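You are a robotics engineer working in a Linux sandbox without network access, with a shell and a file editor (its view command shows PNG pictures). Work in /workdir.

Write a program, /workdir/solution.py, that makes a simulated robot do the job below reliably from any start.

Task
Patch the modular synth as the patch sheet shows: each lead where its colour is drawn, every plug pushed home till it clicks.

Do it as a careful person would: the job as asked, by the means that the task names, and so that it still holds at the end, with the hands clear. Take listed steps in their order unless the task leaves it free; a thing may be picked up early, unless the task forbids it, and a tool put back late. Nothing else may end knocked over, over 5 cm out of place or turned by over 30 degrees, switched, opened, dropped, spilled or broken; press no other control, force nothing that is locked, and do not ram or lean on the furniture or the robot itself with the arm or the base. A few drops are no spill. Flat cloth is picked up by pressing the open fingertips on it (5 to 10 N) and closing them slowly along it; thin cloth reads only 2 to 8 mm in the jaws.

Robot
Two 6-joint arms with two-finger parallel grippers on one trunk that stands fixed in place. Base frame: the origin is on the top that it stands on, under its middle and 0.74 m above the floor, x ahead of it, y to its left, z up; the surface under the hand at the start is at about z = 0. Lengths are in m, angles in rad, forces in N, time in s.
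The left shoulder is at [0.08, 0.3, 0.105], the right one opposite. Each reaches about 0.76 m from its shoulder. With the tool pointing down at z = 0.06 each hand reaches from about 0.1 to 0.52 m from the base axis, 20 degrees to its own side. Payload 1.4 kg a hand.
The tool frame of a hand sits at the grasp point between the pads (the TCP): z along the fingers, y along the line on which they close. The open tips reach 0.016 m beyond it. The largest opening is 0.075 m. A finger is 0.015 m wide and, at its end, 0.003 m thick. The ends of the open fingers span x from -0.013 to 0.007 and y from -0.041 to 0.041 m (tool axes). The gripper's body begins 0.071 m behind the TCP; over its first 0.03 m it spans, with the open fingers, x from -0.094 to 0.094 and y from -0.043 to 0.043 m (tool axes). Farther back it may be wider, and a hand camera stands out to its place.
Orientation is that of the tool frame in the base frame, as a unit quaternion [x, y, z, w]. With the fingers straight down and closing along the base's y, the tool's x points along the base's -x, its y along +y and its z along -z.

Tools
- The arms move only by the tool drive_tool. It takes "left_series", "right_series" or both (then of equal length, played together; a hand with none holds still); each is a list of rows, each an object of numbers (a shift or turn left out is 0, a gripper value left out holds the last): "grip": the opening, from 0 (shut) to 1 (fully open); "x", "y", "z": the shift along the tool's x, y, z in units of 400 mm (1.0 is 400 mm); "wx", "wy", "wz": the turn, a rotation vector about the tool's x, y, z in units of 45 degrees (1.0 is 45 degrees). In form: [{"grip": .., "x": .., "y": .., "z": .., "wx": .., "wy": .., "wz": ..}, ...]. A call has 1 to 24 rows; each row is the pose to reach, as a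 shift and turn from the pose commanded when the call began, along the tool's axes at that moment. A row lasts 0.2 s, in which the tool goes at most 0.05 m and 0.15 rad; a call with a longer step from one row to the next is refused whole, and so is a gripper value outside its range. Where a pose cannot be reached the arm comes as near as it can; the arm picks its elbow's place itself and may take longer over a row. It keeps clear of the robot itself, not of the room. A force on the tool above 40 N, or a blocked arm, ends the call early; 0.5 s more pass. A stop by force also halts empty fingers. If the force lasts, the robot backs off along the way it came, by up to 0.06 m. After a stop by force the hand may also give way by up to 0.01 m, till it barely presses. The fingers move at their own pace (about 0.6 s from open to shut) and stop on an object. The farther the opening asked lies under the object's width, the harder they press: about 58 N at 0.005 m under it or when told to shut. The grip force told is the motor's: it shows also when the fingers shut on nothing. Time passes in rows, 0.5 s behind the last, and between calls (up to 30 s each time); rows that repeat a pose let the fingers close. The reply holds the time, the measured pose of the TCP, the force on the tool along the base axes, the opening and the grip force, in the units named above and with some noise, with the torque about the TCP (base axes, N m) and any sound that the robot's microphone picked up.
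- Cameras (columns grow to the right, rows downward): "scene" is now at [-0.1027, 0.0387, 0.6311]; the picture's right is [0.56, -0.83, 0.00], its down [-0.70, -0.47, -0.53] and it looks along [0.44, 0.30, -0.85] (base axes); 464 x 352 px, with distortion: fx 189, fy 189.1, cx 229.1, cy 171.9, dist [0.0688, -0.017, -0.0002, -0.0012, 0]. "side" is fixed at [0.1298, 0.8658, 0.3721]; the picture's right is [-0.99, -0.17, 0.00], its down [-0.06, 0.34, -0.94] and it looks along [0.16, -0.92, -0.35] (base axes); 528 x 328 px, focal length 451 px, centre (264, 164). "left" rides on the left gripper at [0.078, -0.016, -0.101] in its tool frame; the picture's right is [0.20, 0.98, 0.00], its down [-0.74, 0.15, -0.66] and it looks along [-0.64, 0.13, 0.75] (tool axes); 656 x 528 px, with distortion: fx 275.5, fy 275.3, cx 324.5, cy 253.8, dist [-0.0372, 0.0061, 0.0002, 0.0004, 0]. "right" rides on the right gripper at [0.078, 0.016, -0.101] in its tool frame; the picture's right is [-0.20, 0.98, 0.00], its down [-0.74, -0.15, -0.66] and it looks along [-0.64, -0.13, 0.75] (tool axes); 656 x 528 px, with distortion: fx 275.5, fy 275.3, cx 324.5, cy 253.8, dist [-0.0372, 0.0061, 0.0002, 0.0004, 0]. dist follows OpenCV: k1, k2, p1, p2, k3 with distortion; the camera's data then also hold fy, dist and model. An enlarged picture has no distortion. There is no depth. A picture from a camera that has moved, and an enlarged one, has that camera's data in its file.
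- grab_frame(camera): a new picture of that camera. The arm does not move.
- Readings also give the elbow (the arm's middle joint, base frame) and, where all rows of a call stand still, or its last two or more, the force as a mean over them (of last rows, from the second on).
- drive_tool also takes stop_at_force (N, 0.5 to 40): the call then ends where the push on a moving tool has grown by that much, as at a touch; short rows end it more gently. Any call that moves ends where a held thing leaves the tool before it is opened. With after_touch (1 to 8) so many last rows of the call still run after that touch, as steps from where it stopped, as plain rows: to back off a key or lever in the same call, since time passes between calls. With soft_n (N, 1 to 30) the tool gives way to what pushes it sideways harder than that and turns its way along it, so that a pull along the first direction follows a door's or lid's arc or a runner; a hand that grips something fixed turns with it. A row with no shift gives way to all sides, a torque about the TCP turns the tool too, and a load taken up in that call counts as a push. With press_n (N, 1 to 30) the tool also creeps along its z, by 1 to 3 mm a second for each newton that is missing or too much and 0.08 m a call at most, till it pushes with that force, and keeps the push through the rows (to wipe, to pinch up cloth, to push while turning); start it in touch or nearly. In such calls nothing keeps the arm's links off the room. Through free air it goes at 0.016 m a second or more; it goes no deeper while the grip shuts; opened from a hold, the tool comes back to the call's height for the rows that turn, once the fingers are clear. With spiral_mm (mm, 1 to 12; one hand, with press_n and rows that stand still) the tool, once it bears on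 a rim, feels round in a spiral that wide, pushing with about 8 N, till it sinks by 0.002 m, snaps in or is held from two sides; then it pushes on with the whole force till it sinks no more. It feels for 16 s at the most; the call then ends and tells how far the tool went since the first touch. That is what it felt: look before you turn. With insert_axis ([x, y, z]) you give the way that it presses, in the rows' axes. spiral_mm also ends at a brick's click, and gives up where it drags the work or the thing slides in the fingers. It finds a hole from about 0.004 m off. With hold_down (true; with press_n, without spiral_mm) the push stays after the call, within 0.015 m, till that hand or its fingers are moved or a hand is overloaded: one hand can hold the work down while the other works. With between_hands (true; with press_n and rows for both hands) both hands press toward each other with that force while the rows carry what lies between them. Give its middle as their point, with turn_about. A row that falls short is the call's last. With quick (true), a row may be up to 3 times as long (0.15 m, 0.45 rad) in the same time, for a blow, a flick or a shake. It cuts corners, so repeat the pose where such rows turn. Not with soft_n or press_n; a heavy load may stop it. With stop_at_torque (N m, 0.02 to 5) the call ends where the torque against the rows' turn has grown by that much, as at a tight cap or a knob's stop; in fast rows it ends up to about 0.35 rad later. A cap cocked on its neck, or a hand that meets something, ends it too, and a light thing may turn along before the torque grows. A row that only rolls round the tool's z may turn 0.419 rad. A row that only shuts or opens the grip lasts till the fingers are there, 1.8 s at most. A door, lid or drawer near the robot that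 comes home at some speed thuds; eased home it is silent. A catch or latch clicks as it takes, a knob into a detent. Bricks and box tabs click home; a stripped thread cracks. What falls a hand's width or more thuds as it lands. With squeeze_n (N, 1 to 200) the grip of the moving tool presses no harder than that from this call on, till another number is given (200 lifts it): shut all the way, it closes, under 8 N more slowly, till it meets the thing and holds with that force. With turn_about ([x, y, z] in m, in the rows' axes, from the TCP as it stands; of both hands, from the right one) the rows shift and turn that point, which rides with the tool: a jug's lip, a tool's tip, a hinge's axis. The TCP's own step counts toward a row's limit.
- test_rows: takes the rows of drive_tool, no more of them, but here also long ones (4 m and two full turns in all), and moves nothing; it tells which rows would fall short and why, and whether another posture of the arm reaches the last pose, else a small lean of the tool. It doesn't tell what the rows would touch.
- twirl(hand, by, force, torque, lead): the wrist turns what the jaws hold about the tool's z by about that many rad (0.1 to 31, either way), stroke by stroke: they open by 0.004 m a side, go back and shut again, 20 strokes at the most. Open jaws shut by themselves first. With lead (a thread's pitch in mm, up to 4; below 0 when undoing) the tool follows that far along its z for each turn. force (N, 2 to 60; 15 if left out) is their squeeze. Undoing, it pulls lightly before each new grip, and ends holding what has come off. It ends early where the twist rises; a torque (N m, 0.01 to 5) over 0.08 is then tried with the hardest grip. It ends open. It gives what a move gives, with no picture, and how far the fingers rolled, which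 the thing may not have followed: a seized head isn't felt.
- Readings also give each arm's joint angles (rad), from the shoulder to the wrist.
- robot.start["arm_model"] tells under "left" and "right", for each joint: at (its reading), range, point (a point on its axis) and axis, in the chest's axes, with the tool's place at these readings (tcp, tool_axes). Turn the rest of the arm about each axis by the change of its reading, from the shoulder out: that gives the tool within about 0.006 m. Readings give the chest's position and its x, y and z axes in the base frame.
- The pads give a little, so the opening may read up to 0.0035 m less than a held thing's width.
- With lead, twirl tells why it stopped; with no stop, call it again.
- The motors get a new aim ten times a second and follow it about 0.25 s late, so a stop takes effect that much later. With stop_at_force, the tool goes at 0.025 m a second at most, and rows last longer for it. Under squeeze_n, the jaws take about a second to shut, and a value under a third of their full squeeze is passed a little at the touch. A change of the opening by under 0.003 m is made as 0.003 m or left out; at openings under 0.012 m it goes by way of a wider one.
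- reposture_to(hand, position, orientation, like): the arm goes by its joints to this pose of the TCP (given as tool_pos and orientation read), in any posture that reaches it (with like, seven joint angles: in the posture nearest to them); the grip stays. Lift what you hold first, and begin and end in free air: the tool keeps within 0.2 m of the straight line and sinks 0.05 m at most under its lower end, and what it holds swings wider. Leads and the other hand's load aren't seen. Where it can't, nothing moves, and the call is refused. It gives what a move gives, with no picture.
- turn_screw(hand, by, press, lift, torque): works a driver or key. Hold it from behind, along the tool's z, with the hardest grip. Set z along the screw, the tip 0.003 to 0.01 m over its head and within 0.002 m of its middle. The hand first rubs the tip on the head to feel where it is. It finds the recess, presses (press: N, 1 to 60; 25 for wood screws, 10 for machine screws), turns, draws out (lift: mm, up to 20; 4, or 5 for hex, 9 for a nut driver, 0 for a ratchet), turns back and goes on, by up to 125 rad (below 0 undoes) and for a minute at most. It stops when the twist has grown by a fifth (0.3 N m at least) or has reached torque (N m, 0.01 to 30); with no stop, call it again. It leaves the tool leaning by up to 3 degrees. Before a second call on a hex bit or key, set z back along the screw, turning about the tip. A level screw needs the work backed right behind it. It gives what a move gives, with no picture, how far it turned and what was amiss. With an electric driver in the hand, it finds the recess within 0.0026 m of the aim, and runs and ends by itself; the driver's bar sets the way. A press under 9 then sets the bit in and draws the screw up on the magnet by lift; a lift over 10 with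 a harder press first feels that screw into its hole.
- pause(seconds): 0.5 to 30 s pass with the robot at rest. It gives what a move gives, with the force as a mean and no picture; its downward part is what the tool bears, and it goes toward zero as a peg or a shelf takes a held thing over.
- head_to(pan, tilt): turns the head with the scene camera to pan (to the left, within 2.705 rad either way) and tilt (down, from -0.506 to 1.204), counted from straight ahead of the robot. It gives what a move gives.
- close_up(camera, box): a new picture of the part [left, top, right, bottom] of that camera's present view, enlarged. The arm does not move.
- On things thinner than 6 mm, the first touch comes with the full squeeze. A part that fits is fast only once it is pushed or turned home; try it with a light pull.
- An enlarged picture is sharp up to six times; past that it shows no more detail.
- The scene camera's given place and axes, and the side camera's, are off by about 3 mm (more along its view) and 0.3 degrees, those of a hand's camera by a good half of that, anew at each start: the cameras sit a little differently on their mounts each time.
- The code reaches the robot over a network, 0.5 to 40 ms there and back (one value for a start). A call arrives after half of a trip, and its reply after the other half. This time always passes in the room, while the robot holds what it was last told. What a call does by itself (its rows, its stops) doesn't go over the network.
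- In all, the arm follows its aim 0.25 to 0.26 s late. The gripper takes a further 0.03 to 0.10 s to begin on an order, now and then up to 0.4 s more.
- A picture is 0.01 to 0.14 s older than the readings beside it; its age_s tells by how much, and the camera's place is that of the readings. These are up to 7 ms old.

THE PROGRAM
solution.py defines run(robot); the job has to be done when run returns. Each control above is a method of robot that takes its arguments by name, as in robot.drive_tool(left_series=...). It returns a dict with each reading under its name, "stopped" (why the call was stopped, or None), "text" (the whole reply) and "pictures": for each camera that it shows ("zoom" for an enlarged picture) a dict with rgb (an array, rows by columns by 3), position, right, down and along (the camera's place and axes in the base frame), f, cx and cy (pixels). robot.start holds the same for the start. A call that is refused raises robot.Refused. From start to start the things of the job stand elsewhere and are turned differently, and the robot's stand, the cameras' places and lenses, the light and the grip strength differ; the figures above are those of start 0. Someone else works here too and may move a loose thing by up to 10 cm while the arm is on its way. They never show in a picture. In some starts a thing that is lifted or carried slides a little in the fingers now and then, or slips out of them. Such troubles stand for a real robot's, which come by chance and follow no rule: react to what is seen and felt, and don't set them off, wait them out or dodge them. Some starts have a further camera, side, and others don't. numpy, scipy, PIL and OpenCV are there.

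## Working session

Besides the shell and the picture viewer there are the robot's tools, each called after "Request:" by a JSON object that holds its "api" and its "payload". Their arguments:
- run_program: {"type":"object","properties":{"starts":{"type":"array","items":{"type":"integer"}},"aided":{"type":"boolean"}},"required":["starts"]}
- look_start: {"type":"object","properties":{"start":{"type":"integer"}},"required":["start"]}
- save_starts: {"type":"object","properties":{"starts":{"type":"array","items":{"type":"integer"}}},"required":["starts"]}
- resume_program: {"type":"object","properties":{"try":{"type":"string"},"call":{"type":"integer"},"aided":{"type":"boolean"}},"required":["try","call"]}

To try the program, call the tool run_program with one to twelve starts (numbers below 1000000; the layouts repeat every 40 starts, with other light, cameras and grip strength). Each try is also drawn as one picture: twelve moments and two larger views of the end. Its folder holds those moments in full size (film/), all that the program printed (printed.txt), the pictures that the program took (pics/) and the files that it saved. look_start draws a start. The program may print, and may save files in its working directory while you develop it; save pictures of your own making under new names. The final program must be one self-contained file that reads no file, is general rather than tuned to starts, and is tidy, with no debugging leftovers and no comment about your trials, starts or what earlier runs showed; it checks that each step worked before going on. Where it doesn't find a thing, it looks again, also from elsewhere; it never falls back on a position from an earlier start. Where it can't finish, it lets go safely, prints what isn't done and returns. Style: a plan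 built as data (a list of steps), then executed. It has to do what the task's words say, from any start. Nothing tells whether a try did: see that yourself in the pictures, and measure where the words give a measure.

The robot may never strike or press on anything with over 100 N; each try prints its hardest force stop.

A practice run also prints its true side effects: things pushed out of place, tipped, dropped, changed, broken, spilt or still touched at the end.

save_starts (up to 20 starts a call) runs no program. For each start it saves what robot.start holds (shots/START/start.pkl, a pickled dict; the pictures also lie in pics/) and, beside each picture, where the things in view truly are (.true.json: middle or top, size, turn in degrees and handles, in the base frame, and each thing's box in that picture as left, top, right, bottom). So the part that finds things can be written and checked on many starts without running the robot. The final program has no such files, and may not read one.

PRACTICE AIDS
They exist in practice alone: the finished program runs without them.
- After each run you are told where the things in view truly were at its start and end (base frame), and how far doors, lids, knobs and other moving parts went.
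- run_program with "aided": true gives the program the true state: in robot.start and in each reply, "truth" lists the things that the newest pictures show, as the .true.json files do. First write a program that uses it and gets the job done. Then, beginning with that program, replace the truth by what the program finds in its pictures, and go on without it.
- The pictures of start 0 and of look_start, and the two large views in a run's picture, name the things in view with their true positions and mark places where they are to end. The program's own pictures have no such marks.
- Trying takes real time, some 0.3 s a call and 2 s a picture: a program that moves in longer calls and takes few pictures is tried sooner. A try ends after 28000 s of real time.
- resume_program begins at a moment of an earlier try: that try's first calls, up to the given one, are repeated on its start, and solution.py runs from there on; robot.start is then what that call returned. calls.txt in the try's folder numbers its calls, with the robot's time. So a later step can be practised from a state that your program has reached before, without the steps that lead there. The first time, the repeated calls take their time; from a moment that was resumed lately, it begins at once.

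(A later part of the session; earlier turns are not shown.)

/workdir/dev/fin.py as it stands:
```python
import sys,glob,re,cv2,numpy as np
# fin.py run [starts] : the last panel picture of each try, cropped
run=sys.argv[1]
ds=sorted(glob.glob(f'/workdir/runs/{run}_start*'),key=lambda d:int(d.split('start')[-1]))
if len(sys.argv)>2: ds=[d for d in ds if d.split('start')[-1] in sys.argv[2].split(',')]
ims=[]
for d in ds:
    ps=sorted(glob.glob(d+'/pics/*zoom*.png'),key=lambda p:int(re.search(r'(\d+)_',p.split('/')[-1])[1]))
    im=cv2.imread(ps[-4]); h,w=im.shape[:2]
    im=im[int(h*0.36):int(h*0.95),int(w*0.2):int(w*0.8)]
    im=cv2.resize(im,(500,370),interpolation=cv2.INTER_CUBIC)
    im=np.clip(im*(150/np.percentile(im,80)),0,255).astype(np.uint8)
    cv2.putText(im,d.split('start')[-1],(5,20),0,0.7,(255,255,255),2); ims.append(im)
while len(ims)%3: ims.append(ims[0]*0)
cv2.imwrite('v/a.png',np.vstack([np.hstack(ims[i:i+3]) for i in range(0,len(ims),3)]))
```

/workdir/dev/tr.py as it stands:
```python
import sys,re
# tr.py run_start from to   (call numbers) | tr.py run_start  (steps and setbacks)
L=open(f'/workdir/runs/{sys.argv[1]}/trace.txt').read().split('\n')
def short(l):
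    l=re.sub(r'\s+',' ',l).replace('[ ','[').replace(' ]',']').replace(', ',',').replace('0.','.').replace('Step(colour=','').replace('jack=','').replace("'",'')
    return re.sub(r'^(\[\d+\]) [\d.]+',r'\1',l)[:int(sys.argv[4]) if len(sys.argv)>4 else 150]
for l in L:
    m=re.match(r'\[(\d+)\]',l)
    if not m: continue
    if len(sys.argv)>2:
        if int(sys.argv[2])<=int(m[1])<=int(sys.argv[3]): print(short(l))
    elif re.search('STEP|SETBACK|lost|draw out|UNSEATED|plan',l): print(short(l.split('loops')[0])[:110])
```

Request:
{"api": "run_program", "payload": {"starts": [92,93,94,95,96,97,98,99,100,101,102,103]}}

```text
start 92: the program ran to its end; ended at 895 s after 849 calls; force stops 0; side effects: none; picture: runs/065_start92/film.png
truly, at the start (base frame, m): yellow synth lead middle [0.221, 0.362, 0.003]; yellow patch plug middle [0.218, 0.256, 0.006], turned 169.0 degrees; yellow patch plug middle [0.255, 0.262, 0.006], turned 50.0 degrees; red synth lead middle [0.193, 0.034, 0.003]; red patch plug middle [0.199, 0.139, 0.006], turned 155.0 degrees; red patch plug middle [0.235, 0.131, 0.006], turned 9.0 degrees; blue synth lead middle [0.289, 0.041, 0.003]; blue patch plug middle [0.295, 0.146, 0.006], turned 0.0 degrees; blue patch plug middle [0.332, 0.137, 0.006], turned 46.0 degrees; green synth lead middle [0.305, 0.383, 0.003]; green patch plug middle [0.289, 0.279, 0.006], turned 84.0 degrees; green patch plug middle [0.327, 0.279, 0.006], turned 168.0 degrees; sequencer knob middle [0.464, 0.246, 0.103], turned to 135.0 degrees (shut 0.0, open 270.0); oscillator knob middle [0.458, 0.19, 0.103], turned to 0.0 degrees (shut 0.0, open 270.0); black piano key middle [0.448, -0.27, 0.014], turned -89.0 degrees; black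 piano key middle [0.443, -0.229, 0.014], turned -90.0 degrees
truly, at the end (base frame, m): yellow synth lead middle [0.374, 0.255, 0.059]; yellow patch plug middle [0.43, 0.204, 0.079], turned -116.0 degrees; yellow patch plug middle [0.435, 0.26, 0.079], turned -66.0 degrees; red synth lead middle [0.315, 0.192, 0.067]; red patch plug middle [0.399, 0.154, 0.053], turned 93.0 degrees; red patch plug middle [0.402, 0.182, 0.053], turned 97.0 degrees; blue synth lead middle [0.355, 0.108, 0.057]; blue patch plug middle [0.422, 0.127, 0.079], turned 116.0 degrees; blue patch plug middle [0.416, 0.071, 0.079], turned 75.0 degrees; green synth lead middle [0.308, 0.1, 0.07]; green patch plug middle [0.386, 0.029, 0.053], turned -103.0 degrees; green patch plug middle [0.396, 0.127, 0.053], turned -65.0 degrees; white piano key middle [0.309, -0.264, 0.008], turned -91.0 degrees; white piano key middle [0.309, -0.213, 0.008], turned -90.0 degrees; white piano key middle [0.308, -0.162, 0.008], turned -90.0 degrees; white piano key middle [0.306, -0.111, 0.008], turned -90.0 degrees
truly, parts that move: sequencer knob turns from 0 (shut) to 270 (open) degrees: 135 at the start, 135 to 135 on the way, 135 at the end; oscillator knob turns from 0 (shut) to 270 (open) degrees: 0 at the start, 0 to 0 on the way, 0 at the end; filter knob turns from 0 (shut) to 270 (open) degrees: 270 at the start, 270 to 270 on the way, 270 at the end; wobbler knob turns from 0 (shut) to 270 (open) degrees: 135 at the start, 135 to 135 on the way, 135 at the end; output knob turns from 0 (shut) to 270 (open) degrees: 0 at the start, 0 to 0 on the way, 0 at the end
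All leads are patched.

start 93: the program ran to its end; ended at 880 s after 838 calls; force stops 0; side effects: none; picture: runs/065_start93/film.png
truly, at the start (base frame, m): yellow synth lead middle [0.244, 0.337, 0.003]; yellow patch plug middle [0.21, 0.238, 0.006], turned 152.0 degrees; yellow patch plug middle [0.247, 0.232, 0.006], turned 32.0 degrees; red synth lead middle [0.198, -0.054, 0.003]; red patch plug middle [0.24, 0.043, 0.006], turned 135.0 degrees; red patch plug middle [0.272, 0.022, 0.006], turned -11.0 degrees; blue synth lead middle [0.313, 0.057, 0.003]; blue patch plug middle [0.254, 0.145, 0.006], turned 38.0 degrees; blue patch plug middle [0.289, 0.16, 0.006], turned 88.0 degrees; green synth lead middle [0.312, 0.381, 0.003]; green patch plug middle [0.288, 0.279, 0.006], turned 80.0 degrees; green patch plug middle [0.326, 0.277, 0.006], turned 164.0 degrees; sequencer knob middle [0.458, 0.271, 0.103], turned to 135.0 degrees (shut 0.0, open 270.0); oscillator knob middle [0.453, 0.215, 0.103], turned to 0.0 degrees (shut 0.0, open 270.0); black piano key middle [0.448, -0.27, 0.014], turned -89.0 degrees; black piano key middle [0.443, -0.229, 0.014], turned -90.0 degrees
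truly, at the end (base frame, m): yellow synth lead middle [0.364, 0.273, 0.055]; yellow patch plug middle [0.424, 0.229, 0.079], turned -100.0 degrees; yellow patch plug middle [0.43, 0.285, 0.079], turned -62.0 degrees; red synth lead middle [0.343, 0.176, 0.049]; red patch plug middle [0.394, 0.179, 0.053], turned -73.0 degrees; red patch plug middle [0.397, 0.208, 0.053], turned 103.0 degrees; blue synth lead middle [0.37, 0.154, 0.058]; blue patch plug middle [0.411, 0.096, 0.079], turned 138.0 degrees; blue patch plug middle [0.417, 0.152, 0.079], turned 115.0 degrees; green synth lead middle [0.318, 0.127, 0.043]; green patch plug middle [0.381, 0.054, 0.053], turned -97.0 degrees; green patch plug middle [0.391, 0.152, 0.053], turned -66.0 degrees; white piano key middle [0.309, -0.264, 0.008], turned -91.0 degrees; white piano key middle [0.309, -0.213, 0.008], turned -90.0 degrees; white piano key middle [0.308, -0.162, 0.008], turned -90.0 degrees; white piano key middle [0.306, -0.111, 0.008], turned -90.0 degrees
truly, parts that move: sequencer knob turns from 0 (shut) to 270 (open) degrees: 135 at the start, 135 to 135 on the way, 135 at the end; oscillator knob turns from 0 (shut) to 270 (open) degrees: 0 at the start, 0 to 0 on the way, 0 at the end; filter knob turns from 0 (shut) to 270 (open) degrees: 270 at the start, 270 to 270 on the way, 270 at the end; wobbler knob turns from 0 (shut) to 270 (open) degrees: 135 at the start, 135 to 135 on the way, 135 at the end; output knob turns from 0 (shut) to 270 (open) degrees: 0 at the start, 0 to 0 on the way, 0 at the end
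blue into wobbler sine: the plug has turned away under the hand
All leads are patched.

start 94: the program ran to its end; ended at 1103 s after 1069 calls; force stops 0; side effects: none; picture: runs/065_start94/film.png
truly, at the start (base frame, m): yellow synth lead middle [0.247, 0.423, 0.004]; yellow patch plug middle [0.217, 0.321, 0.006], turned 174.0 degrees; yellow patch plug middle [0.255, 0.318, 0.006], turned 180.0 degrees; red synth lead middle [0.223, 0.078, 0.003]; red patch plug middle [0.208, 0.183, 0.006], turned 167.0 degrees; red patch plug middle [0.246, 0.181, 0.006], turned 21.0 degrees; blue synth lead middle [0.365, -0.008, 0.003]; blue patch plug middle [0.299, 0.074, 0.006], turned 33.0 degrees; blue patch plug middle [0.332, 0.092, 0.006], turned 30.0 degrees; green synth lead middle [0.277, 0.358, 0.003]; green patch plug middle [0.3, 0.255, 0.006], turned 79.0 degrees; green patch plug middle [0.335, 0.27, 0.006], turned 159.0 degrees; sequencer knob middle [0.456, 0.258, 0.103], turned to 135.0 degrees (shut 0.0, open 270.0); oscillator knob middle [0.455, 0.202, 0.103], turned to 0.0 degrees (shut 0.0, open 270.0); black piano key middle [0.448, -0.27, 0.014], turned -89.0 degrees; black piano key middle [0.443, -0.229, 0.014], turned -90.0 degrees
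truly, at the end (base frame, m): yellow synth lead middle [0.338, 0.274, 0.109]; yellow patch plug middle [0.421, 0.223, 0.079], turned -104.0 degrees; yellow patch plug middle [0.427, 0.279, 0.079], turned -62.0 degrees; red synth lead middle [0.32, 0.188, 0.053]; red patch plug middle [0.389, 0.174, 0.053], turned 122.0 degrees; red patch plug middle [0.392, 0.202, 0.053], turned 114.0 degrees; blue synth lead middle [0.363, 0.15, 0.071]; blue patch plug middle [0.404, 0.091, 0.079], turned 160.0 degrees; blue patch plug middle [0.411, 0.146, 0.079], turned -105.0 degrees; green synth lead middle [0.312, 0.134, 0.048]; green patch plug middle [0.373, 0.05, 0.053], turned -112.0 degrees; green patch plug middle [0.385, 0.147, 0.053], turned -66.0 degrees; white piano key middle [0.309, -0.264, 0.008], turned -91.0 degrees; white piano key middle [0.309, -0.213, 0.008], turned -90.0 degrees; white piano key middle [0.308, -0.162, 0.008], turned -90.0 degrees; white piano key middle [0.306, -0.111, 0.008], turned -90.0 degrees
truly, parts that move: sequencer knob turns from 0 (shut) to 270 (open) degrees: 135 at the start, 135 to 135 on the way, 135 at the end; oscillator knob turns from 0 (shut) to 270 (open) degrees: 0 at the start, 0 to 0 on the way, 0 at the end; filter knob turns from 0 (shut) to 270 (open) degrees: 270 at the start, 270 to 270 on the way, 270 at the end; wobbler knob turns from 0 (shut) to 270 (open) degrees: 135 at the start, 135 to 135 on the way, 135 at the end; output knob turns from 0 (shut) to 270 (open) degrees: 0 at the start, 0 to 0.3 on the way, 0.3 at the end
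blue into filter cutoff: something holds the left hand back
blue into filter cutoff: something holds the left hand back
green into output in: the plug lay badly and has been pulled out by its cable first
All leads are patched.

start 95: the program ran to its end; ended at 2043 s after 1874 calls; force stops 0; side effects: none; picture: runs/065_start95/film.png
truly, at the start (base frame, m): yellow synth lead middle [0.252, 0.346, 0.003]; yellow patch plug middle [0.201, 0.254, 0.006], turned 150.0 degrees; yellow patch plug middle [0.236, 0.241, 0.006], turned 175.0 degrees; red synth lead middle [0.232, 0.026, 0.004]; red patch plug middle [0.184, 0.12, 0.006], turned 21.0 degrees; red patch plug middle [0.21, 0.129, 0.006], turned 19.0 degrees; blue synth lead middle [0.288, 0.039, 0.003]; blue patch plug middle [0.285, 0.145, 0.006], turned 16.0 degrees; blue patch plug middle [0.321, 0.136, 0.006], turned 147.0 degrees; green synth lead middle [0.286, 0.323, 0.003]; green patch plug middle [0.287, 0.217, 0.006], turned -175.0 degrees; green patch plug middle [0.323, 0.225, 0.006], turned -169.0 degrees; sequencer knob middle [0.443, 0.27, 0.103], turned to 135.0 degrees (shut 0.0, open 270.0); oscillator knob middle [0.442, 0.215, 0.103], turned to 0.0 degrees (shut 0.0, open 270.0); black piano key middle [0.448, -0.27, 0.014], turned -89.0 degrees; black piano key middle [0.443, -0.229, 0.014], turned -90.0 degrees
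truly, at the end (base frame, m): yellow synth lead middle [0.357, 0.24, 0.05]; yellow patch plug middle [0.412, 0.226, 0.079], turned -109.0 degrees; yellow patch plug middle [0.413, 0.282, 0.079], turned -23.0 degrees; red synth lead middle [0.351, 0.178, 0.046]; red patch plug middle [0.387, 0.202, 0.053], turned 127.0 degrees; red patch plug middle [0.386, 0.173, 0.053], turned -78.0 degrees; blue synth lead middle [0.387, 0.136, 0.064]; blue patch plug middle [0.411, 0.148, 0.079], turned 117.0 degrees; blue patch plug middle [0.41, 0.092, 0.079], turned -47.0 degrees; green synth lead middle [0.37, 0.065, 0.045]; green patch plug middle [0.384, 0.048, 0.053], turned 105.0 degrees; green patch plug middle [0.386, 0.146, 0.053], turned -24.0 degrees; white piano key middle [0.309, -0.264, 0.008], turned -91.0 degrees; white piano key middle [0.309, -0.213, 0.008], turned -90.0 degrees; white piano key middle [0.308, -0.162, 0.008], turned -90.0 degrees; black piano key middle [0.443, -0.229, 0.014], turned -90.0 degrees
truly, parts that move: sequencer knob turns from 0 (shut) to 270 (open) degrees: 135 at the start, 135 to 135 on the way, 135 at the end; oscillator knob turns from 0 (shut) to 270 (open) degrees: 0 at the start, 0 to 0 on the way, 0 at the end; filter knob turns from 0 (shut) to 270 (open) degrees: 270 at the start, 270 to 270 on the way, 270 at the end; wobbler knob turns from 0 (shut) to 270 (open) degrees: 135 at the start, 135 to 135 on the way, 135 at the end; output knob turns from 0 (shut) to 270 (open) degrees: 0 at the start, 0 to 0 on the way, 0 at the end
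blue into wobbler sine: the left hand's opening reads 0.5 mm: it has no proper hold
yellow into sequencer pitch: the right arm was stopped: stopped in row 3 (right hand): the arm was blocked; the commanded pose is now the measured one
red into oscillator pulse: the plug didn't click
red into filter in: the left hand's opening reads 0.0 mm: it has no proper hold
red into filter in: the left hand's opening reads 0.0 mm: it has no proper hold
red into filter in: something holds the left hand back
red into filter in: the plug didn't click
red into filter in: the right hand's opening reads 0.5 mm: it has no proper hold
red into filter in: the plug has slid in the fingers
red into filter in: the left hand's opening reads 11.9 mm: it has no proper hold
red into filter in: the plug lay awkwardly and goes to a freer place first
red into filter in: the left hand's opening reads 1.6 mm: it has no proper hold
All leads are patched.

start 96: the program ran to its end; ended at 892 s after 853 calls; force stops 0; side effects: none; picture: runs/065_start96/film.png
truly, at the start (base frame, m): yellow synth lead middle [0.235, 0.377, 0.003]; yellow patch plug middle [0.222, 0.272, 0.006], turned 164.0 degrees; yellow patch plug middle [0.26, 0.275, 0.006], turned 44.0 degrees; red synth lead middle [0.204, 0.066, 0.003]; red patch plug middle [0.176, 0.167, 0.006], turned 174.0 degrees; red patch plug middle [0.213, 0.171, 0.006], turned 28.0 degrees; blue synth lead middle [0.304, 0.041, 0.003]; blue patch plug middle [0.291, 0.145, 0.006], turned 10.0 degrees; blue patch plug middle [0.329, 0.143, 0.006], turned 56.0 degrees; green synth lead middle [0.34, 0.326, 0.003]; green patch plug middle [0.306, 0.227, 0.006], turned 75.0 degrees; green patch plug middle [0.343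, 0.221, 0.006], turned 158.0 degrees; sequencer knob middle [0.442, 0.274, 0.103], turned to 135.0 degrees (shut 0.0, open 270.0); oscillator knob middle [0.448, 0.218, 0.103], turned to 0.0 degrees (shut 0.0, open 270.0); black piano key middle [0.448, -0.27, 0.014], turned -89.0 degrees; black piano key middle [0.443, -0.229, 0.014], turned -90.0 degrees
truly, at the end (base frame, m): yellow synth lead middle [0.326, 0.256, 0.112]; yellow patch plug middle [0.417, 0.226, 0.079], turned -95.0 degrees; yellow patch plug middle [0.412, 0.282, 0.079], turned -54.0 degrees; red synth lead middle [0.312, 0.199, 0.06]; red patch plug middle [0.397, 0.171, 0.053], turned 107.0 degrees; red patch plug middle [0.395, 0.199, 0.053], turned 129.0 degrees; blue synth lead middle [0.391, 0.103, 0.053]; blue patch plug middle [0.425, 0.149, 0.079], turned 133.0 degrees; blue patch plug middle [0.431, 0.093, 0.079], turned -31.0 degrees; green synth lead middle [0.339, 0.073, 0.045]; green patch plug middle [0.4, 0.144, 0.053], turned -59.0 degrees; green patch plug middle [0.41, 0.046, 0.053], turned -37.0 degrees; white piano key middle [0.309, -0.264, 0.008], turned -91.0 degrees; white piano key middle [0.309, -0.213, 0.008], turned -90.0 degrees; white piano key middle [0.308, -0.162, 0.008], turned -90.0 degrees; white piano key middle [0.306, -0.111, 0.008], turned -90.0 degrees
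truly, parts that move: sequencer knob turns from 0 (shut) to 270 (open) degrees: 135 at the start, 135 to 135 on the way, 135 at the end; oscillator knob turns from 0 (shut) to 270 (open) degrees: 0 at the start, 0 to 0 on the way, 0 at the end; filter knob turns from 0 (shut) to 270 (open) degrees: 270 at the start, 270 to 270 on the way, 270 at the end; wobbler knob turns from 0 (shut) to 270 (open) degrees: 135 at the start, 135 to 135 on the way, 135 at the end; output knob turns from 0 (shut) to 270 (open) degrees: 0 at the start, 0 to 0 on the way, 0 at the end
All leads are patched.

start 97: the program ran to its end; ended at 851 s after 794 calls; force stops 0; side effects: none; picture: runs/065_start97/film.png
truly, at the start (base frame, m): yellow synth lead middle [0.213, 0.339, 0.003]; yellow patch plug middle [0.192, 0.236, 0.006], turned 159.0 degrees; yellow patch plug middle [0.23, 0.235, 0.006], turned 39.0 degrees; red synth lead middle [0.244, -0.031, 0.002]; red patch plug middle [0.231, 0.072, 0.006], turned 171.0 degrees; red patch plug middle [0.269, 0.07, 0.006], turned 6.0 degrees; blue synth lead middle [0.301, 0.055, 0.002]; blue patch plug middle [0.261, 0.154, 0.006], turned 18.0 degrees; blue patch plug middle [0.299, 0.159, 0.006], turned 45.0 degrees; green synth lead middle [0.302, 0.362, 0.003]; green patch plug middle [0.284, 0.259, 0.006], turned 83.0 degrees; green patch plug middle [0.321, 0.259, 0.006], turned 167.0 degrees; sequencer knob middle [0.436, 0.264, 0.103], turned to 135.0 degrees (shut 0.0, open 270.0); oscillator knob middle [0.442, 0.208, 0.103], turned to 0.0 degrees (shut 0.0, open 270.0); black piano key middle [0.448, -0.27, 0.014], turned -89.0 degrees; black piano key middle [0.443, -0.229, 0.014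], turned -90.0 degrees
truly, at the end (base frame, m): yellow synth lead middle [0.32, 0.244, 0.115]; yellow patch plug middle [0.412, 0.216, 0.079], turned -92.0 degrees; yellow patch plug middle [0.405, 0.271, 0.079], turned -53.0 degrees; red synth lead middle [0.31, 0.185, 0.056]; red patch plug middle [0.389, 0.188, 0.053], turned 126.0 degrees; red patch plug middle [0.392, 0.16, 0.053], turned 68.0 degrees; blue synth lead middle [0.339, 0.112, 0.088]; blue patch plug middle [0.426, 0.083, 0.079], turned -136.0 degrees; blue patch plug middle [0.42, 0.138, 0.079], turned 118.0 degrees; green synth lead middle [0.318, 0.085, 0.057]; green patch plug middle [0.406, 0.035, 0.053], turned -91.0 degrees; green patch plug middle [0.395, 0.133, 0.053], turned -72.0 degrees; white piano key middle [0.309, -0.264, 0.008], turned -91.0 degrees; white piano key middle [0.309, -0.213, 0.008], turned -90.0 degrees; white piano key middle [0.308, -0.162, 0.008], turned -90.0 degrees; white piano key middle [0.306, -0.123, 0.008], turned -76.0 degrees
truly, parts that move: sequencer knob turns from 0 (shut) to 270 (open) degrees: 135 at the start, 135 to 135 on the way, 135 at the end; oscillator knob turns from 0 (shut) to 270 (open) degrees: 0 at the start, 0 to 0 on the way, 0 at the end; filter knob turns from 0 (shut) to 270 (open) degrees: 270 at the start, 270 to 270 on the way, 270 at the end; wobbler knob turns from 0 (shut) to 270 (open) degrees: 135 at the start, 135 to 135 on the way, 135 at the end; output knob turns from 0 (shut) to 270 (open) degrees: 0 at the start, 0 to 0 on the way, 0 at the end
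All leads are patched.

start 98: the program ran to its end; ended at 864 s after 813 calls; force stops 0; side effects: none; picture: runs/065_start98/film.png
truly, at the start (base frame, m): yellow synth lead middle [0.214, 0.407, 0.003]; yellow patch plug middle [0.239, 0.304, 0.006], turned -175.0 degrees; yellow patch plug middle [0.274, 0.32, 0.006], turned 65.0 degrees; red synth lead middle [0.186, 0.038, 0.003]; red patch plug middle [0.204, 0.142, 0.006], turned 149.0 degrees; red patch plug middle [0.239, 0.129, 0.006], turned 3.0 degrees; blue synth lead middle [0.304, 0.043, 0.003]; blue patch plug middle [0.305, 0.148, 0.006], turned 3.0 degrees; blue patch plug middle [0.342, 0.141, 0.006], turned 49.0 degrees; green synth lead middle [0.344, 0.325, 0.003]; green patch plug middle [0.311, 0.225, 0.006], turned 76.0 degrees; green patch plug middle [0.349, 0.219, 0.006], turned 159.0 degrees; sequencer knob middle [0.468, 0.259, 0.103], turned to 135.0 degrees (shut 0.0, open 270.0); oscillator knob middle [0.466, 0.203, 0.103], turned to 0.0 degrees (shut 0.0, open 270.0); black piano key middle [0.448, -0.27, 0.014], turned -89.0 degrees; black piano key middle [0.443, -0.229, 0.014], turned -90.0 degrees
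truly, at the end (base frame, m): yellow synth lead middle [0.375, 0.257, 0.057]; yellow patch plug middle [0.437, 0.215, 0.079], turned -102.0 degrees; yellow patch plug middle [0.439, 0.271, 0.079], turned -59.0 degrees; red synth lead middle [0.329, 0.206, 0.072]; red patch plug middle [0.41, 0.162, 0.054], turned 110.0 degrees; red patch plug middle [0.411, 0.191, 0.053], turned 103.0 degrees; blue synth lead middle [0.373, 0.136, 0.066]; blue patch plug middle [0.434, 0.137, 0.079], turned 127.0 degrees; blue patch plug middle [0.433, 0.081, 0.079], turned -33.0 degrees; green synth lead middle [0.336, 0.108, 0.048]; green patch plug middle [0.406, 0.037, 0.053], turned -106.0 degrees; green patch plug middle [0.409, 0.135, 0.053], turned -60.0 degrees; white piano key middle [0.309, -0.213, 0.008], turned -90.0 degrees; white piano key middle [0.309, -0.264, 0.008], turned -91.0 degrees; white piano key middle [0.308, -0.162, 0.008], turned -90.0 degrees; white piano key middle [0.306, -0.111, 0.008], turned -90.0 degrees
truly, parts that move: sequencer knob turns from 0 (shut) to 270 (open) degrees: 135 at the start, 135 to 135 on the way, 135 at the end; oscillator knob turns from 0 (shut) to 270 (open) degrees: 0 at the start, 0 to 0 on the way, 0 at the end; filter knob turns from 0 (shut) to 270 (open) degrees: 270 at the start, 270 to 270 on the way, 270 at the end; wobbler knob turns from 0 (shut) to 270 (open) degrees: 135 at the start, 135 to 135 on the way, 135 at the end; output knob turns from 0 (shut) to 270 (open) degrees: 0 at the start, 0 to 0 on the way, 0 at the end
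All leads are patched.

start 99: the program ran to its end; ended at 1201 s after 1175 calls; force stops 0; side effects: none; picture: runs/065_start99/film.png
truly, at the start (base frame, m): yellow synth lead middle [0.216, 0.362, 0.003]; yellow patch plug middle [0.188, 0.26, 0.006], turned 156.0 degrees; yellow patch plug middle [0.226, 0.257, 0.006], turned 35.0 degrees; red synth lead middle [0.251, 0.068, 0.003]; red patch plug middle [0.211, 0.166, 0.006], turned -179.0 degrees; red patch plug middle [0.248, 0.174, 0.006], turned 35.0 degrees; blue synth lead middle [0.364, 0.013, 0.003]; blue patch plug middle [0.302, 0.098, 0.006], turned 35.0 degrees; blue patch plug middle [0.337, 0.115, 0.006], turned 32.0 degrees; green synth lead middle [0.354, 0.304, 0.003]; green patch plug middle [0.296, 0.215, 0.006], turned 140.0 degrees; green patch plug middle [0.331, 0.201, 0.006], turned 155.0 degrees; sequencer knob middle [0.448, 0.284, 0.103], turned to 135.0 degrees (shut 0.0, open 270.0); oscillator knob middle [0.447, 0.228, 0.103], turned to 0.0 degrees (shut 0.0, open 270.0); black piano key middle [0.448, -0.27, 0.014], turned -89.0 degrees; filter knob middle [0.447, 0.172, 0.103], turned to 270.0 degrees (shut 0.0, open 270.0)
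truly, at the end (base frame, m): yellow synth lead middle [0.355, 0.297, 0.115]; yellow patch plug middle [0.438, 0.249, 0.079], turned -100.0 degrees; yellow patch plug middle [0.446, 0.304, 0.079], turned -57.0 degrees; red synth lead middle [0.391, 0.244, 0.082]; red patch plug middle [0.41, 0.228, 0.053], turned 119.0 degrees; red patch plug middle [0.406, 0.199, 0.053], turned -104.0 degrees; blue synth lead middle [0.357, 0.151, 0.067]; blue patch plug middle [0.428, 0.171, 0.079], turned -93.0 degrees; blue patch plug middle [0.42, 0.116, 0.079], turned 57.0 degrees; green synth lead middle [0.333, 0.153, 0.062]; green patch plug middle [0.389, 0.075, 0.053], turned 104.0 degrees; green patch plug middle [0.402, 0.172, 0.053], turned -20.0 degrees; white piano key middle [0.309, -0.264, 0.008], turned -91.0 degrees; white piano key middle [0.309, -0.213, 0.008], turned -90.0 degrees; white piano key middle [0.308, -0.162, 0.008], turned -90.0 degrees; white piano key middle [0.306, -0.111, 0.008], turned -90.0 degrees
truly, parts that move: sequencer knob turns from 0 (shut) to 270 (open) degrees: 135 at the start, 135 to 135.1 on the way, 135.1 at the end; oscillator knob turns from 0 (shut) to 270 (open) degrees: 0 at the start, 0 to 0 on the way, 0 at the end; filter knob turns from 0 (shut) to 270 (open) degrees: 270 at the start, 270 to 270 on the way, 270 at the end; wobbler knob turns from 0 (shut) to 270 (open) degrees: 135 at the start, 135 to 135 on the way, 135 at the end; output knob turns from 0 (shut) to 270 (open) degrees: 0 at the start, 0 to 0 on the way, 0 at the end
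green into filter out: something holds the left hand back
green into filter out: something holds the left hand back
blue into filter cutoff: something holds the left hand back
blue into wobbler sine: the left hand's opening reads 0.0 mm: it has no proper hold
blue into wobbler sine: the plug lay badly and has been pulled out by its cable first
All leads are patched.

start 100: the program ran to its end; ended at 901 s after 853 calls; force stops 0; side effects: none; picture: runs/065_start100/film.png
truly, at the start (base frame, m): yellow synth lead middle [0.263, 0.259, 0.003]; yellow patch plug middle [0.213, 0.165, 0.006], turned 143.0 degrees; yellow patch plug middle [0.25, 0.154, 0.006], turned 23.0 degrees; red synth lead middle [0.164, -0.03, 0.003]; red patch plug middle [0.205, 0.067, 0.006], turned 135.0 degrees; red patch plug middle [0.237, 0.046, 0.006], turned -10.0 degrees; blue synth lead middle [0.339, -0.045, 0.003]; blue patch plug middle [0.312, 0.057, 0.006], turned 19.0 degrees; blue patch plug middle [0.35, 0.059, 0.006], turned 80.0 degrees; green synth lead middle [0.35, 0.278, 0.003]; green patch plug middle [0.303, 0.184, 0.006], turned -11.0 degrees; green patch plug middle [0.34, 0.173, 0.006], turned -15.0 degrees; sequencer knob middle [0.449, 0.285, 0.103], turned to 135.0 degrees (shut 0.0, open 270.0); oscillator knob middle [0.45, 0.229, 0.103], turned to 0.0 degrees (shut 0.0, open 270.0); black piano key middle [0.443, -0.279, 0.014], turned -90.0 degrees; black piano key middle [0.448, -0.32, 0.014], turned -89.0 degrees
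truly, at the end (base frame, m): yellow synth lead middle [0.355, 0.271, 0.055]; yellow patch plug middle [0.42, 0.239, 0.079], turned -87.0 degrees; yellow patch plug middle [0.419, 0.295, 0.079], turned -57.0 degrees; red synth lead middle [0.309, 0.213, 0.057]; red patch plug middle [0.395, 0.186, 0.053], turned 110.0 degrees; red patch plug middle [0.395, 0.215, 0.053], turned 106.0 degrees; blue synth lead middle [0.365, 0.135, 0.056]; blue patch plug middle [0.421, 0.161, 0.079], turned 128.0 degrees; blue patch plug middle [0.422, 0.106, 0.079], turned 11.0 degrees; green synth lead middle [0.314, 0.096, 0.072]; green patch plug middle [0.395, 0.159, 0.053], turned -75.0 degrees; green patch plug middle [0.397, 0.06, 0.053], turned -12.0 degrees; white piano key middle [0.309, -0.263, 0.008], turned -90.0 degrees; white piano key middle [0.308, -0.212, 0.008], turned -90.0 degrees; white piano key middle [0.309, -0.314, 0.008], turned -91.0 degrees; white piano key middle [0.306, -0.161, 0.008], turned -90.0 degrees
truly, parts that move: sequencer knob turns from 0 (shut) to 270 (open) degrees: 135 at the start, 135 to 135 on the way, 135 at the end; oscillator knob turns from 0 (shut) to 270 (open) degrees: 0 at the start, 0 to 0 on the way, 0 at the end; filter knob turns from 0 (shut) to 270 (open) degrees: 270 at the start, 270 to 270 on the way, 270 at the end; wobbler knob turns from 0 (shut) to 270 (open) degrees: 135 at the start, 135 to 135 on the way, 135 at the end; output knob turns from 0 (shut) to 270 (open) degrees: -0 at the start, -0 to -0 on the way, 0 at the end
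green into filter out: something holds the left hand back
All leads are patched.

start 101: the program ran to its end; ended at 881 s after 834 calls; force stops 0; side effects: none; picture: runs/065_start101/film.png
truly, at the start (base frame, m): yellow synth lead middle [0.206, 0.383, 0.003]; yellow patch plug middle [0.189, 0.277, 0.006], turned 166.0 degrees; yellow patch plug middle [0.219, 0.282, 0.006], turned 161.0 degrees; red synth lead middle [0.219, 0.073, 0.003]; red patch plug middle [0.222, 0.179, 0.006], turned 157.0 degrees; red patch plug middle [0.259, 0.171, 0.006], turned 11.0 degrees; blue synth lead middle [0.315, 0.046, 0.003]; blue patch plug middle [0.302, 0.151, 0.006], turned 10.0 degrees; blue patch plug middle [0.34, 0.149, 0.006], turned 57.0 degrees; green synth lead middle [0.295, 0.353, 0.003]; green patch plug middle [0.282, 0.252, 0.006], turned 17.0 degrees; green patch plug middle [0.319, 0.247, 0.006], turned 176.0 degrees; sequencer knob middle [0.455, 0.274, 0.103], turned to 135.0 degrees (shut 0.0, open 270.0); oscillator knob middle [0.45, 0.218, 0.103], turned to 0.0 degrees (shut 0.0, open 270.0); black piano key middle [0.448, -0.27, 0.014], turned -89.0 degrees; black piano key middle [0.443, -0.229, 0.014], turned -90.0 degrees
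truly, at the end (base frame, m): yellow synth lead middle [0.336, 0.277, 0.117]; yellow patch plug middle [0.422, 0.232, 0.079], turned -101.0 degrees; yellow patch plug middle [0.426, 0.287, 0.079], turned -59.0 degrees; red synth lead middle [0.31, 0.224, 0.065]; red patch plug middle [0.392, 0.181, 0.053], turned 128.0 degrees; red patch plug middle [0.394, 0.209, 0.053], turned 119.0 degrees; blue synth lead middle [0.355, 0.144, 0.061]; blue patch plug middle [0.415, 0.154, 0.079], turned 104.0 degrees; blue patch plug middle [0.41, 0.098, 0.079], turned -61.0 degrees; green synth lead middle [0.34, 0.115, 0.044]; green patch plug middle [0.381, 0.056, 0.053], turned 134.0 degrees; green patch plug middle [0.389, 0.154, 0.053], turned -85.0 degrees; white piano key middle [0.309, -0.264, 0.008], turned -91.0 degrees; white piano key middle [0.309, -0.213, 0.008], turned -90.0 degrees; white piano key middle [0.308, -0.162, 0.008], turned -90.0 degrees; white piano key middle [0.306, -0.111, 0.008], turned -90.0 degrees
truly, parts that move: sequencer knob turns from 0 (shut) to 270 (open) degrees: 135 at the start, 135 to 135 on the way, 135 at the end; oscillator knob turns from 0 (shut) to 270 (open) degrees: 0 at the start, 0 to 0 on the way, 0 at the end; filter knob turns from 0 (shut) to 270 (open) degrees: 270 at the start, 270 to 270 on the way, 270 at the end; wobbler knob turns from 0 (shut) to 270 (open) degrees: 135 at the start, 135 to 135 on the way, 135 at the end; output knob turns from 0 (shut) to 270 (open) degrees: 0 at the start, 0 to 0 on the way, 0 at the end
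blue into filter cutoff: the left hand's opening reads 3.1 mm: it has no proper hold
All leads are patched.

start 102: the program ran to its end; ended at 856 s after 826 calls; force stops 0; side effects: none; picture: runs/065_start102/film.png
truly, at the start (base frame, m): yellow synth lead middle [0.17, 0.311, 0.003]; yellow patch plug middle [0.205, 0.212, 0.006], turned -169.0 degrees; yellow patch plug middle [0.238, 0.231, 0.006], turned 71.0 degrees; red synth lead middle [0.211, 0.04, 0.003]; red patch plug middle [0.231, 0.143, 0.006], turned 147.0 degrees; red patch plug middle [0.266, 0.129, 0.006], turned 1.0 degrees; blue synth lead middle [0.322, 0.029, 0.003]; blue patch plug middle [0.303, 0.133, 0.006], turned 16.0 degrees; blue patch plug middle [0.341, 0.133, 0.006], turned 53.0 degrees; green synth lead middle [0.294, 0.351, 0.003]; green patch plug middle [0.301, 0.245, 0.006], turned 98.0 degrees; green patch plug middle [0.338, 0.255, 0.006], turned -179.0 degrees; sequencer knob middle [0.456, 0.306, 0.103], turned to 135.0 degrees (shut 0.0, open 270.0); oscillator knob middle [0.451, 0.251, 0.103], turned to 0.0 degrees (shut 0.0, open 270.0); filter knob middle [0.446, 0.195, 0.103], turned to 270.0 degrees (shut 0.0, open 270.0); black piano key middle [0.448, -0.27, 0.014], turned -89.0 degrees
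truly, at the end (base frame, m): yellow synth lead middle [0.363, 0.302, 0.055]; yellow patch plug middle [0.422, 0.264, 0.079], turned -98.0 degrees; yellow patch plug middle [0.427, 0.32, 0.079], turned -68.0 degrees; red synth lead middle [0.308, 0.253, 0.079]; red patch plug middle [0.392, 0.213, 0.053], turned 91.0 degrees; red patch plug middle [0.395, 0.242, 0.053], turned 101.0 degrees; blue synth lead middle [0.347, 0.17, 0.064]; blue patch plug middle [0.415, 0.187, 0.079], turned 120.0 degrees; blue patch plug middle [0.411, 0.131, 0.079], turned 12.0 degrees; green synth lead middle [0.305, 0.155, 0.055]; green patch plug middle [0.381, 0.088, 0.053], turned -103.0 degrees; green patch plug middle [0.39, 0.186, 0.053], turned -73.0 degrees; white piano key middle [0.309, -0.213, 0.008], turned -90.0 degrees; white piano key middle [0.309, -0.264, 0.008], turned -91.0 degrees; white piano key middle [0.308, -0.162, 0.008], turned -90.0 degrees; sequencer knob middle [0.456, 0.306, 0.103], turned to 135.0 degrees (shut 0.0, open 270.0)
truly, parts that move: sequencer knob turns from 0 (shut) to 270 (open) degrees: 135 at the start, 135 to 135 on the way, 135 at the end; oscillator knob turns from 0 (shut) to 270 (open) degrees: 0 at the start, 0 to 0 on the way, 0 at the end; filter knob turns from 0 (shut) to 270 (open) degrees: 270 at the start, 270 to 270 on the way, 270 at the end; wobbler knob turns from 0 (shut) to 270 (open) degrees: 135 at the start, 135 to 135 on the way, 135 at the end; output knob turns from 0 (shut) to 270 (open) degrees: 0 at the start, 0 to 0 on the way, 0 at the end
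All leads are patched.

start 103: the program ran to its end; ended at 934 s after 879 calls; force stops 1, the hardest at 40 N; side effects: none; picture: runs/065_start103/film.png
truly, at the start (base frame, m): yellow synth lead middle [0.288, 0.35, 0.003]; yellow patch plug middle [0.228, 0.264, 0.006], turned 154.0 degrees; yellow patch plug middle [0.262, 0.247, 0.006], turned 158.0 degrees; red synth lead middle [0.182, 0.055, 0.003]; red patch plug middle [0.18, 0.161, 0.006], turned 159.0 degrees; red patch plug middle [0.217, 0.154, 0.006], turned 13.0 degrees; blue synth lead middle [0.327, 0.043, 0.003]; blue patch plug middle [0.303, 0.145, 0.006], turned 20.0 degrees; blue patch plug middle [0.341, 0.147, 0.006], turned 78.0 degrees; green synth lead middle [0.326, 0.331, 0.004]; green patch plug middle [0.308, 0.227, 0.006], turned -4.0 degrees; green patch plug middle [0.345, 0.228, 0.006], turned 2.0 degrees; sequencer knob middle [0.438, 0.284, 0.103], turned to 135.0 degrees (shut 0.0, open 270.0); oscillator knob middle [0.438, 0.228, 0.103], turned to 0.0 degrees (shut 0.0, open 270.0); black piano key middle [0.448, -0.27, 0.014], turned -89.0 degrees; filter knob middle [0.438, 0.172, 0.103], turned to 270.0 degrees (shut 0.0, open 270.0)
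truly, at the end (base frame, m): yellow synth lead middle [0.361, 0.289, 0.057]; yellow patch plug middle [0.42, 0.242, 0.079], turned -96.0 degrees; yellow patch plug middle [0.423, 0.298, 0.079], turned -50.0 degrees; red synth lead middle [0.305, 0.225, 0.091]; red patch plug middle [0.392, 0.191, 0.053], turned 118.0 degrees; red patch plug middle [0.393, 0.219, 0.053], turned 104.0 degrees; blue synth lead middle [0.369, 0.13, 0.059]; blue patch plug middle [0.416, 0.164, 0.079], turned 93.0 degrees; blue patch plug middle [0.412, 0.109, 0.079], turned -46.0 degrees; green synth lead middle [0.343, 0.088, 0.05]; green patch plug middle [0.39, 0.163, 0.053], turned -54.0 degrees; green patch plug middle [0.384, 0.065, 0.053], turned -27.0 degrees; white piano key middle [0.309, -0.264, 0.008], turned -91.0 degrees; white piano key middle [0.309, -0.213, 0.008], turned -90.0 degrees; white piano key middle [0.308, -0.162, 0.008], turned -90.0 degrees; sequencer knob middle [0.452, 0.285, 0.103], turned to 135.0 degrees (shut 0.0, open 270.0)
truly, parts that move: sequencer knob turns from 0 (shut) to 270 (open) degrees: 135 at the start, 135 to 135 on the way, 135 at the end; oscillator knob turns from 0 (shut) to 270 (open) degrees: 0 at the start, 0 to 0 on the way, 0 at the end; filter knob turns from 0 (shut) to 270 (open) degrees: 270 at the start, 270 to 270 on the way, 270 at the end; wobbler knob turns from 0 (shut) to 270 (open) degrees: 135 at the start, 135 to 135 on the way, 135 at the end; output knob turns from 0 (shut) to 270 (open) degrees: 0 at the start, 0 to 0 on the way, 0 at the end
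blue into filter cutoff: something holds the left hand back
All leads are patched.
```

```bash
cd /workdir/dev; python3 fin.py 065; grep -n "SETBACK\|STEP\| plan " /workdir/runs/065_start95/trace.txt | cut -c1-150 | sed 's/Step(colour=//; s/, loops.*//'
```

```text
8:[11] 10.0  plan ['filter out', 'filter cutoff', 'wobbler sine', 'output in', 'sequencer pitch', 'oscillator pitch', 'oscillator pulse', 'filter in']
9:[11] 10.0  STEP 'green', jack='filter out'
87:[107] 120.6  STEP 'blue', jack='filter cutoff'
160:[214] 239.3  STEP 'blue', jack='wobbler sine'
175:[242] 265.6  SETBACK blue wobbler sine the left hand's opening reads 0.5 mm: it has no proper hold
182:[257] 282.5  STEP 'blue', jack='wobbler sine'
257:[343] 377.2  STEP 'green', jack='output in'
335:[445] 489.4  STEP 'yellow', jack='sequencer pitch'
364:[493] 538.7  SETBACK yellow sequencer pitch the right arm was stopped: stopped in row 3 (right hand): the arm was blocked; the commanded pose is n
382:[529] 582.4  STEP 'yellow', jack='sequencer pitch'
456:[616] 678.1  STEP 'yellow', jack='oscillator pitch'
532:[705] 773.5  STEP 'red', jack='oscillator pulse'
683:[846] 915.3  SETBACK red oscillator pulse the plug didn't click
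696:[874] 952.0  STEP 'red', jack='oscillator pulse'
776:[976] 1063.6  STEP 'red', jack='filter in'
797:[1010] 1095.7  SETBACK red filter in the left hand's opening reads 0.0 mm: it has no proper hold
804:[1030] 1115.3  STEP 'red', jack='filter in'
823:[1053] 1137.4  SETBACK red filter in the left hand's opening reads 0.0 mm: it has no proper hold
830:[1071] 1155.2  STEP 'red', jack='filter in'
883:[1131] 1221.4  SETBACK red filter in something holds the left hand back
903:[1179] 1277.0  STEP 'red', jack='filter in'
1056:[1314] 1409.5  SETBACK red filter in the plug didn't click
1071:[1341] 1442.2  STEP 'red', jack='filter in'
1121:[1409] 1512.7  SETBACK red filter in the right hand's opening reads 0.5 mm: it has no proper hold
1133:[1437] 1545.4  STEP 'red', jack='filter in'
1261:[1572] 1686.3  SETBACK red filter in the plug has slid in the fingers
1274:[1595] 1718.9  STEP 'red', jack='filter in'
1318:[1656] 1791.3  SETBACK red filter in the left hand's opening reads 11.9 mm: it has no proper hold
1331:[1676] 1819.7  STEP 'red', jack='filter in'
1346:[1705] 1844.5  SETBACK red filter in the plug lay awkwardly and goes to a freer place first
1361:[1733] 1882.2  STEP 'red', jack='filter in'
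1378:[1758] 1911.0  SETBACK red filter in the left hand's opening reads 1.6 mm: it has no proper hold
1391:[1781] 1941.0  STEP 'red', jack='filter in'
```

View /workdir/dev/v/a.png

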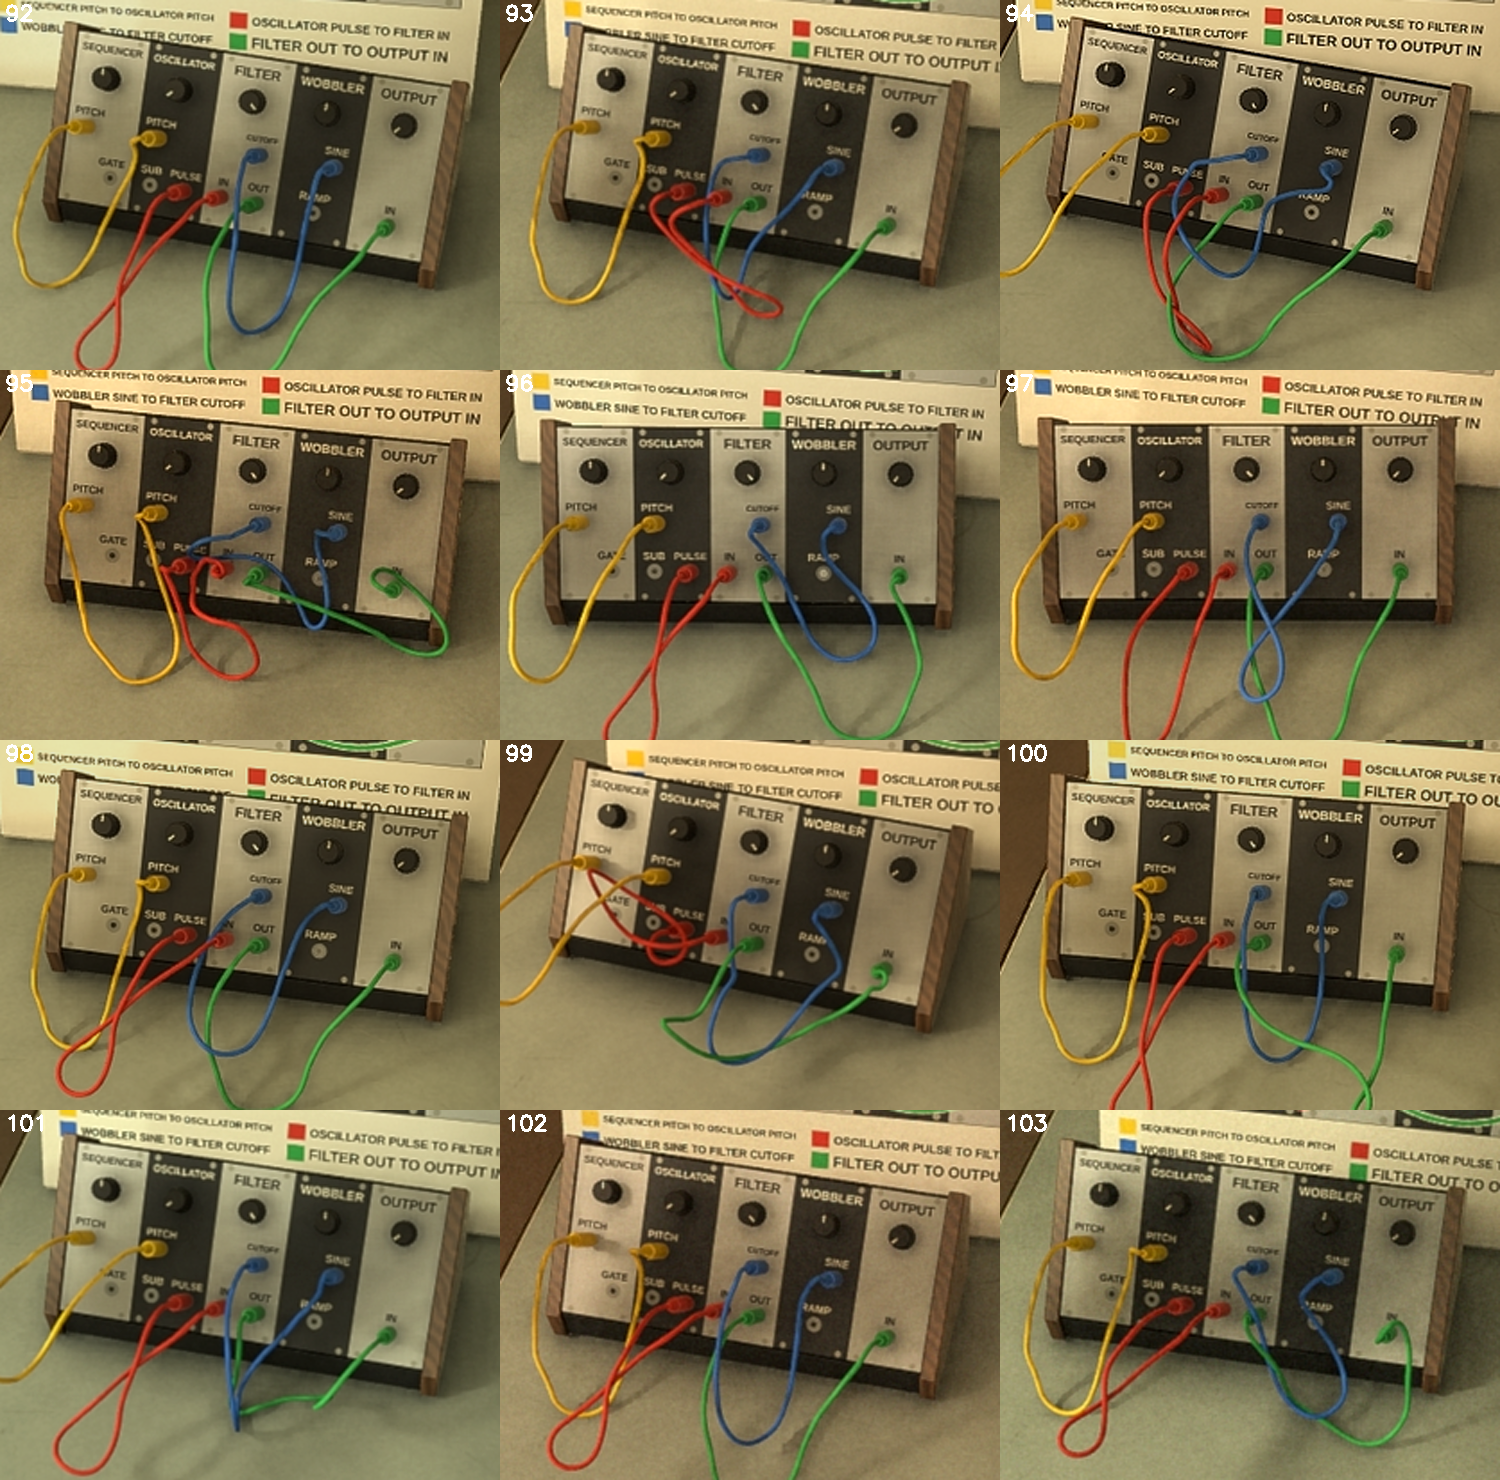

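```bash
cd /workdir/dev; python3 tr.py 065_start95 745 846 150 | grep "watch\|in hand\|push\|grip\|roll" | awk 'NR<=48'
```

```text
[745] <146> watch right .66 .86 [-2.5 1. -3.6] [. -. -.] in tool [1.8 4.2 2.5]
[747] <147> watch right .71 .82 [-1.8 -.4 -.] [. -. .] in tool [7.3 -3.8 17.8]
[749] <148> watch right .7 .84 [-1.37 .5 .646] [. -. .] in tool [3.2 -2.2 18.8]
[750] grip right 0 .002
[751] grip left .03 .0295
[759] <149> watch left .67 .7 [4.8 5.7 4.4] [7. 2. -6.] in tool [37.7 -1.8 52.]
[761] <150> watch left .66 .69 [-3.2 -.2 2.2] [3. 1. -6.] in tool [18. -4.3 35.8]
[763] <151> watch left .72 1.0 [-5.4 .2 -2.6] [8. 3. -16.] in tool [8. -2.6 27.8]
[765] <152> watch left .78 1.0 [-1.7 -.6 -2.] [2. . -3.] in tool [2.9 1.5 28.5]
[766] grip left 0 .0108
[768] grip right .018 .018
[773] roll -30
[780] <154> in hand .24 [2.9 . 28.5] [.089 -. .996] tip [5.4 2.2 52.1]
[782] <155> in hand .2 [2.9 . 28.5] [.089 -. .996] tip [1.2 .2 22.]
[784] <156> in hand .26 [2.9 . 28.5] [.089 -. .996] tip [-.1 -1.8 8.6]
[786] <157> in hand .33 [2.9 . 28.5] [.089 -. .996] tip [2.6 -3.9 -.4]
[789] <158> in hand .28 [3. -. 28.2] [.089 -. .996] tip [2.6 -3.6 7.7]
[791] <159> in hand .3 [3. -. 28.2] [.089 -. .996] tip [.5 -2.2 7.6]
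[793] <160> in hand .29 [3. -. 28.2] [.089 -. .996] tip [1. -4.1 -.]
[796] <161> in hand .26 [3. -. 28.2] [.089 -. .996] tip [.7 -1.4 8.5]
[798] <162> in hand .33 [3. -. 28.2] [.089 -. .996] tip [-.839 -1.447 -.313]
[801] <163> in hand .26 [3.1 -.1 27.9] [.089 -. .996] tip [-2.8 -1. 6.7]
[803] <164> in hand .39 [3.1 -.1 27.9] [.089 -. .996] tip [-2.6 -1.2 -.9]
[806] <165> in hand .26 [3.5 -.1 27.3] [.089 -. .996] tip [-3.3 -3.5 7.6]
[808] <166> in hand .26 [3.5 -.1 27.3] [.089 -. .996] tip [-.1 -.9 8.2]
[810] <167> in hand .28 [3.5 -.1 27.3] [.089 -. .996] tip [1.4 1.8 .3]
[813] <168> in hand .28 [3.4 -.1 27.5] [.089 -. .996] tip [.8 -1. 7.8]
[815] <169> in hand .37 [3.4 -.1 27.5] [.089 -. .996] tip [-1.6 -.4 -.2]
[818] <170> in hand .26 [3.4 -.1 27.4] [.089 -. .996] tip [-1. .4 8.5]
[820] <171> in hand .3 [3.4 -.1 27.4] [.089 -. .996] tip [-1.318 .313 .207]
[823] <172> in hand .26 [3.3 -.1 27.6] [.089 -. .996] tip [-1.8 -1.8 7.]
[825] <173> in hand .3 [3.3 -.1 27.6] [.089 -. .996] tip [.289 .139 -.191]
[828] <174> in hand .26 [3.4 -.1 27.4] [.089 -. .996] tip [.7 . 9.]
[830] <175> in hand .3 [3.4 -.1 27.4] [.089 -. .996] tip [2.1 3.2 -.3]
[833] <176> in hand .28 [3.5 -.1 27.2] [.089 -. .996] tip [1.7 -1.5 8.8]
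[835] <177> in hand .33 [3.5 -.1 27.2] [.089 -. .996] tip [-.5 -2.1 .2]
[838] <178> in hand .24 [3.5 -.1 27.3] [.089 -. .996] tip [-1.7 -1. 7.5]
[840] <179> in hand .35 [3.5 -.1 27.3] [.089 -. .996] tip [-1.4 1.6 -.4]
[843] <180> in hand .24 [3.6 -.2 27.1] [.089 -. .996] tip [-2.6 -1.4 6.9]
[845] <181> in hand .35 [3.6 -.2 27.1] [.089 -. .996] tip [-2.3 -3.3 .2]
```

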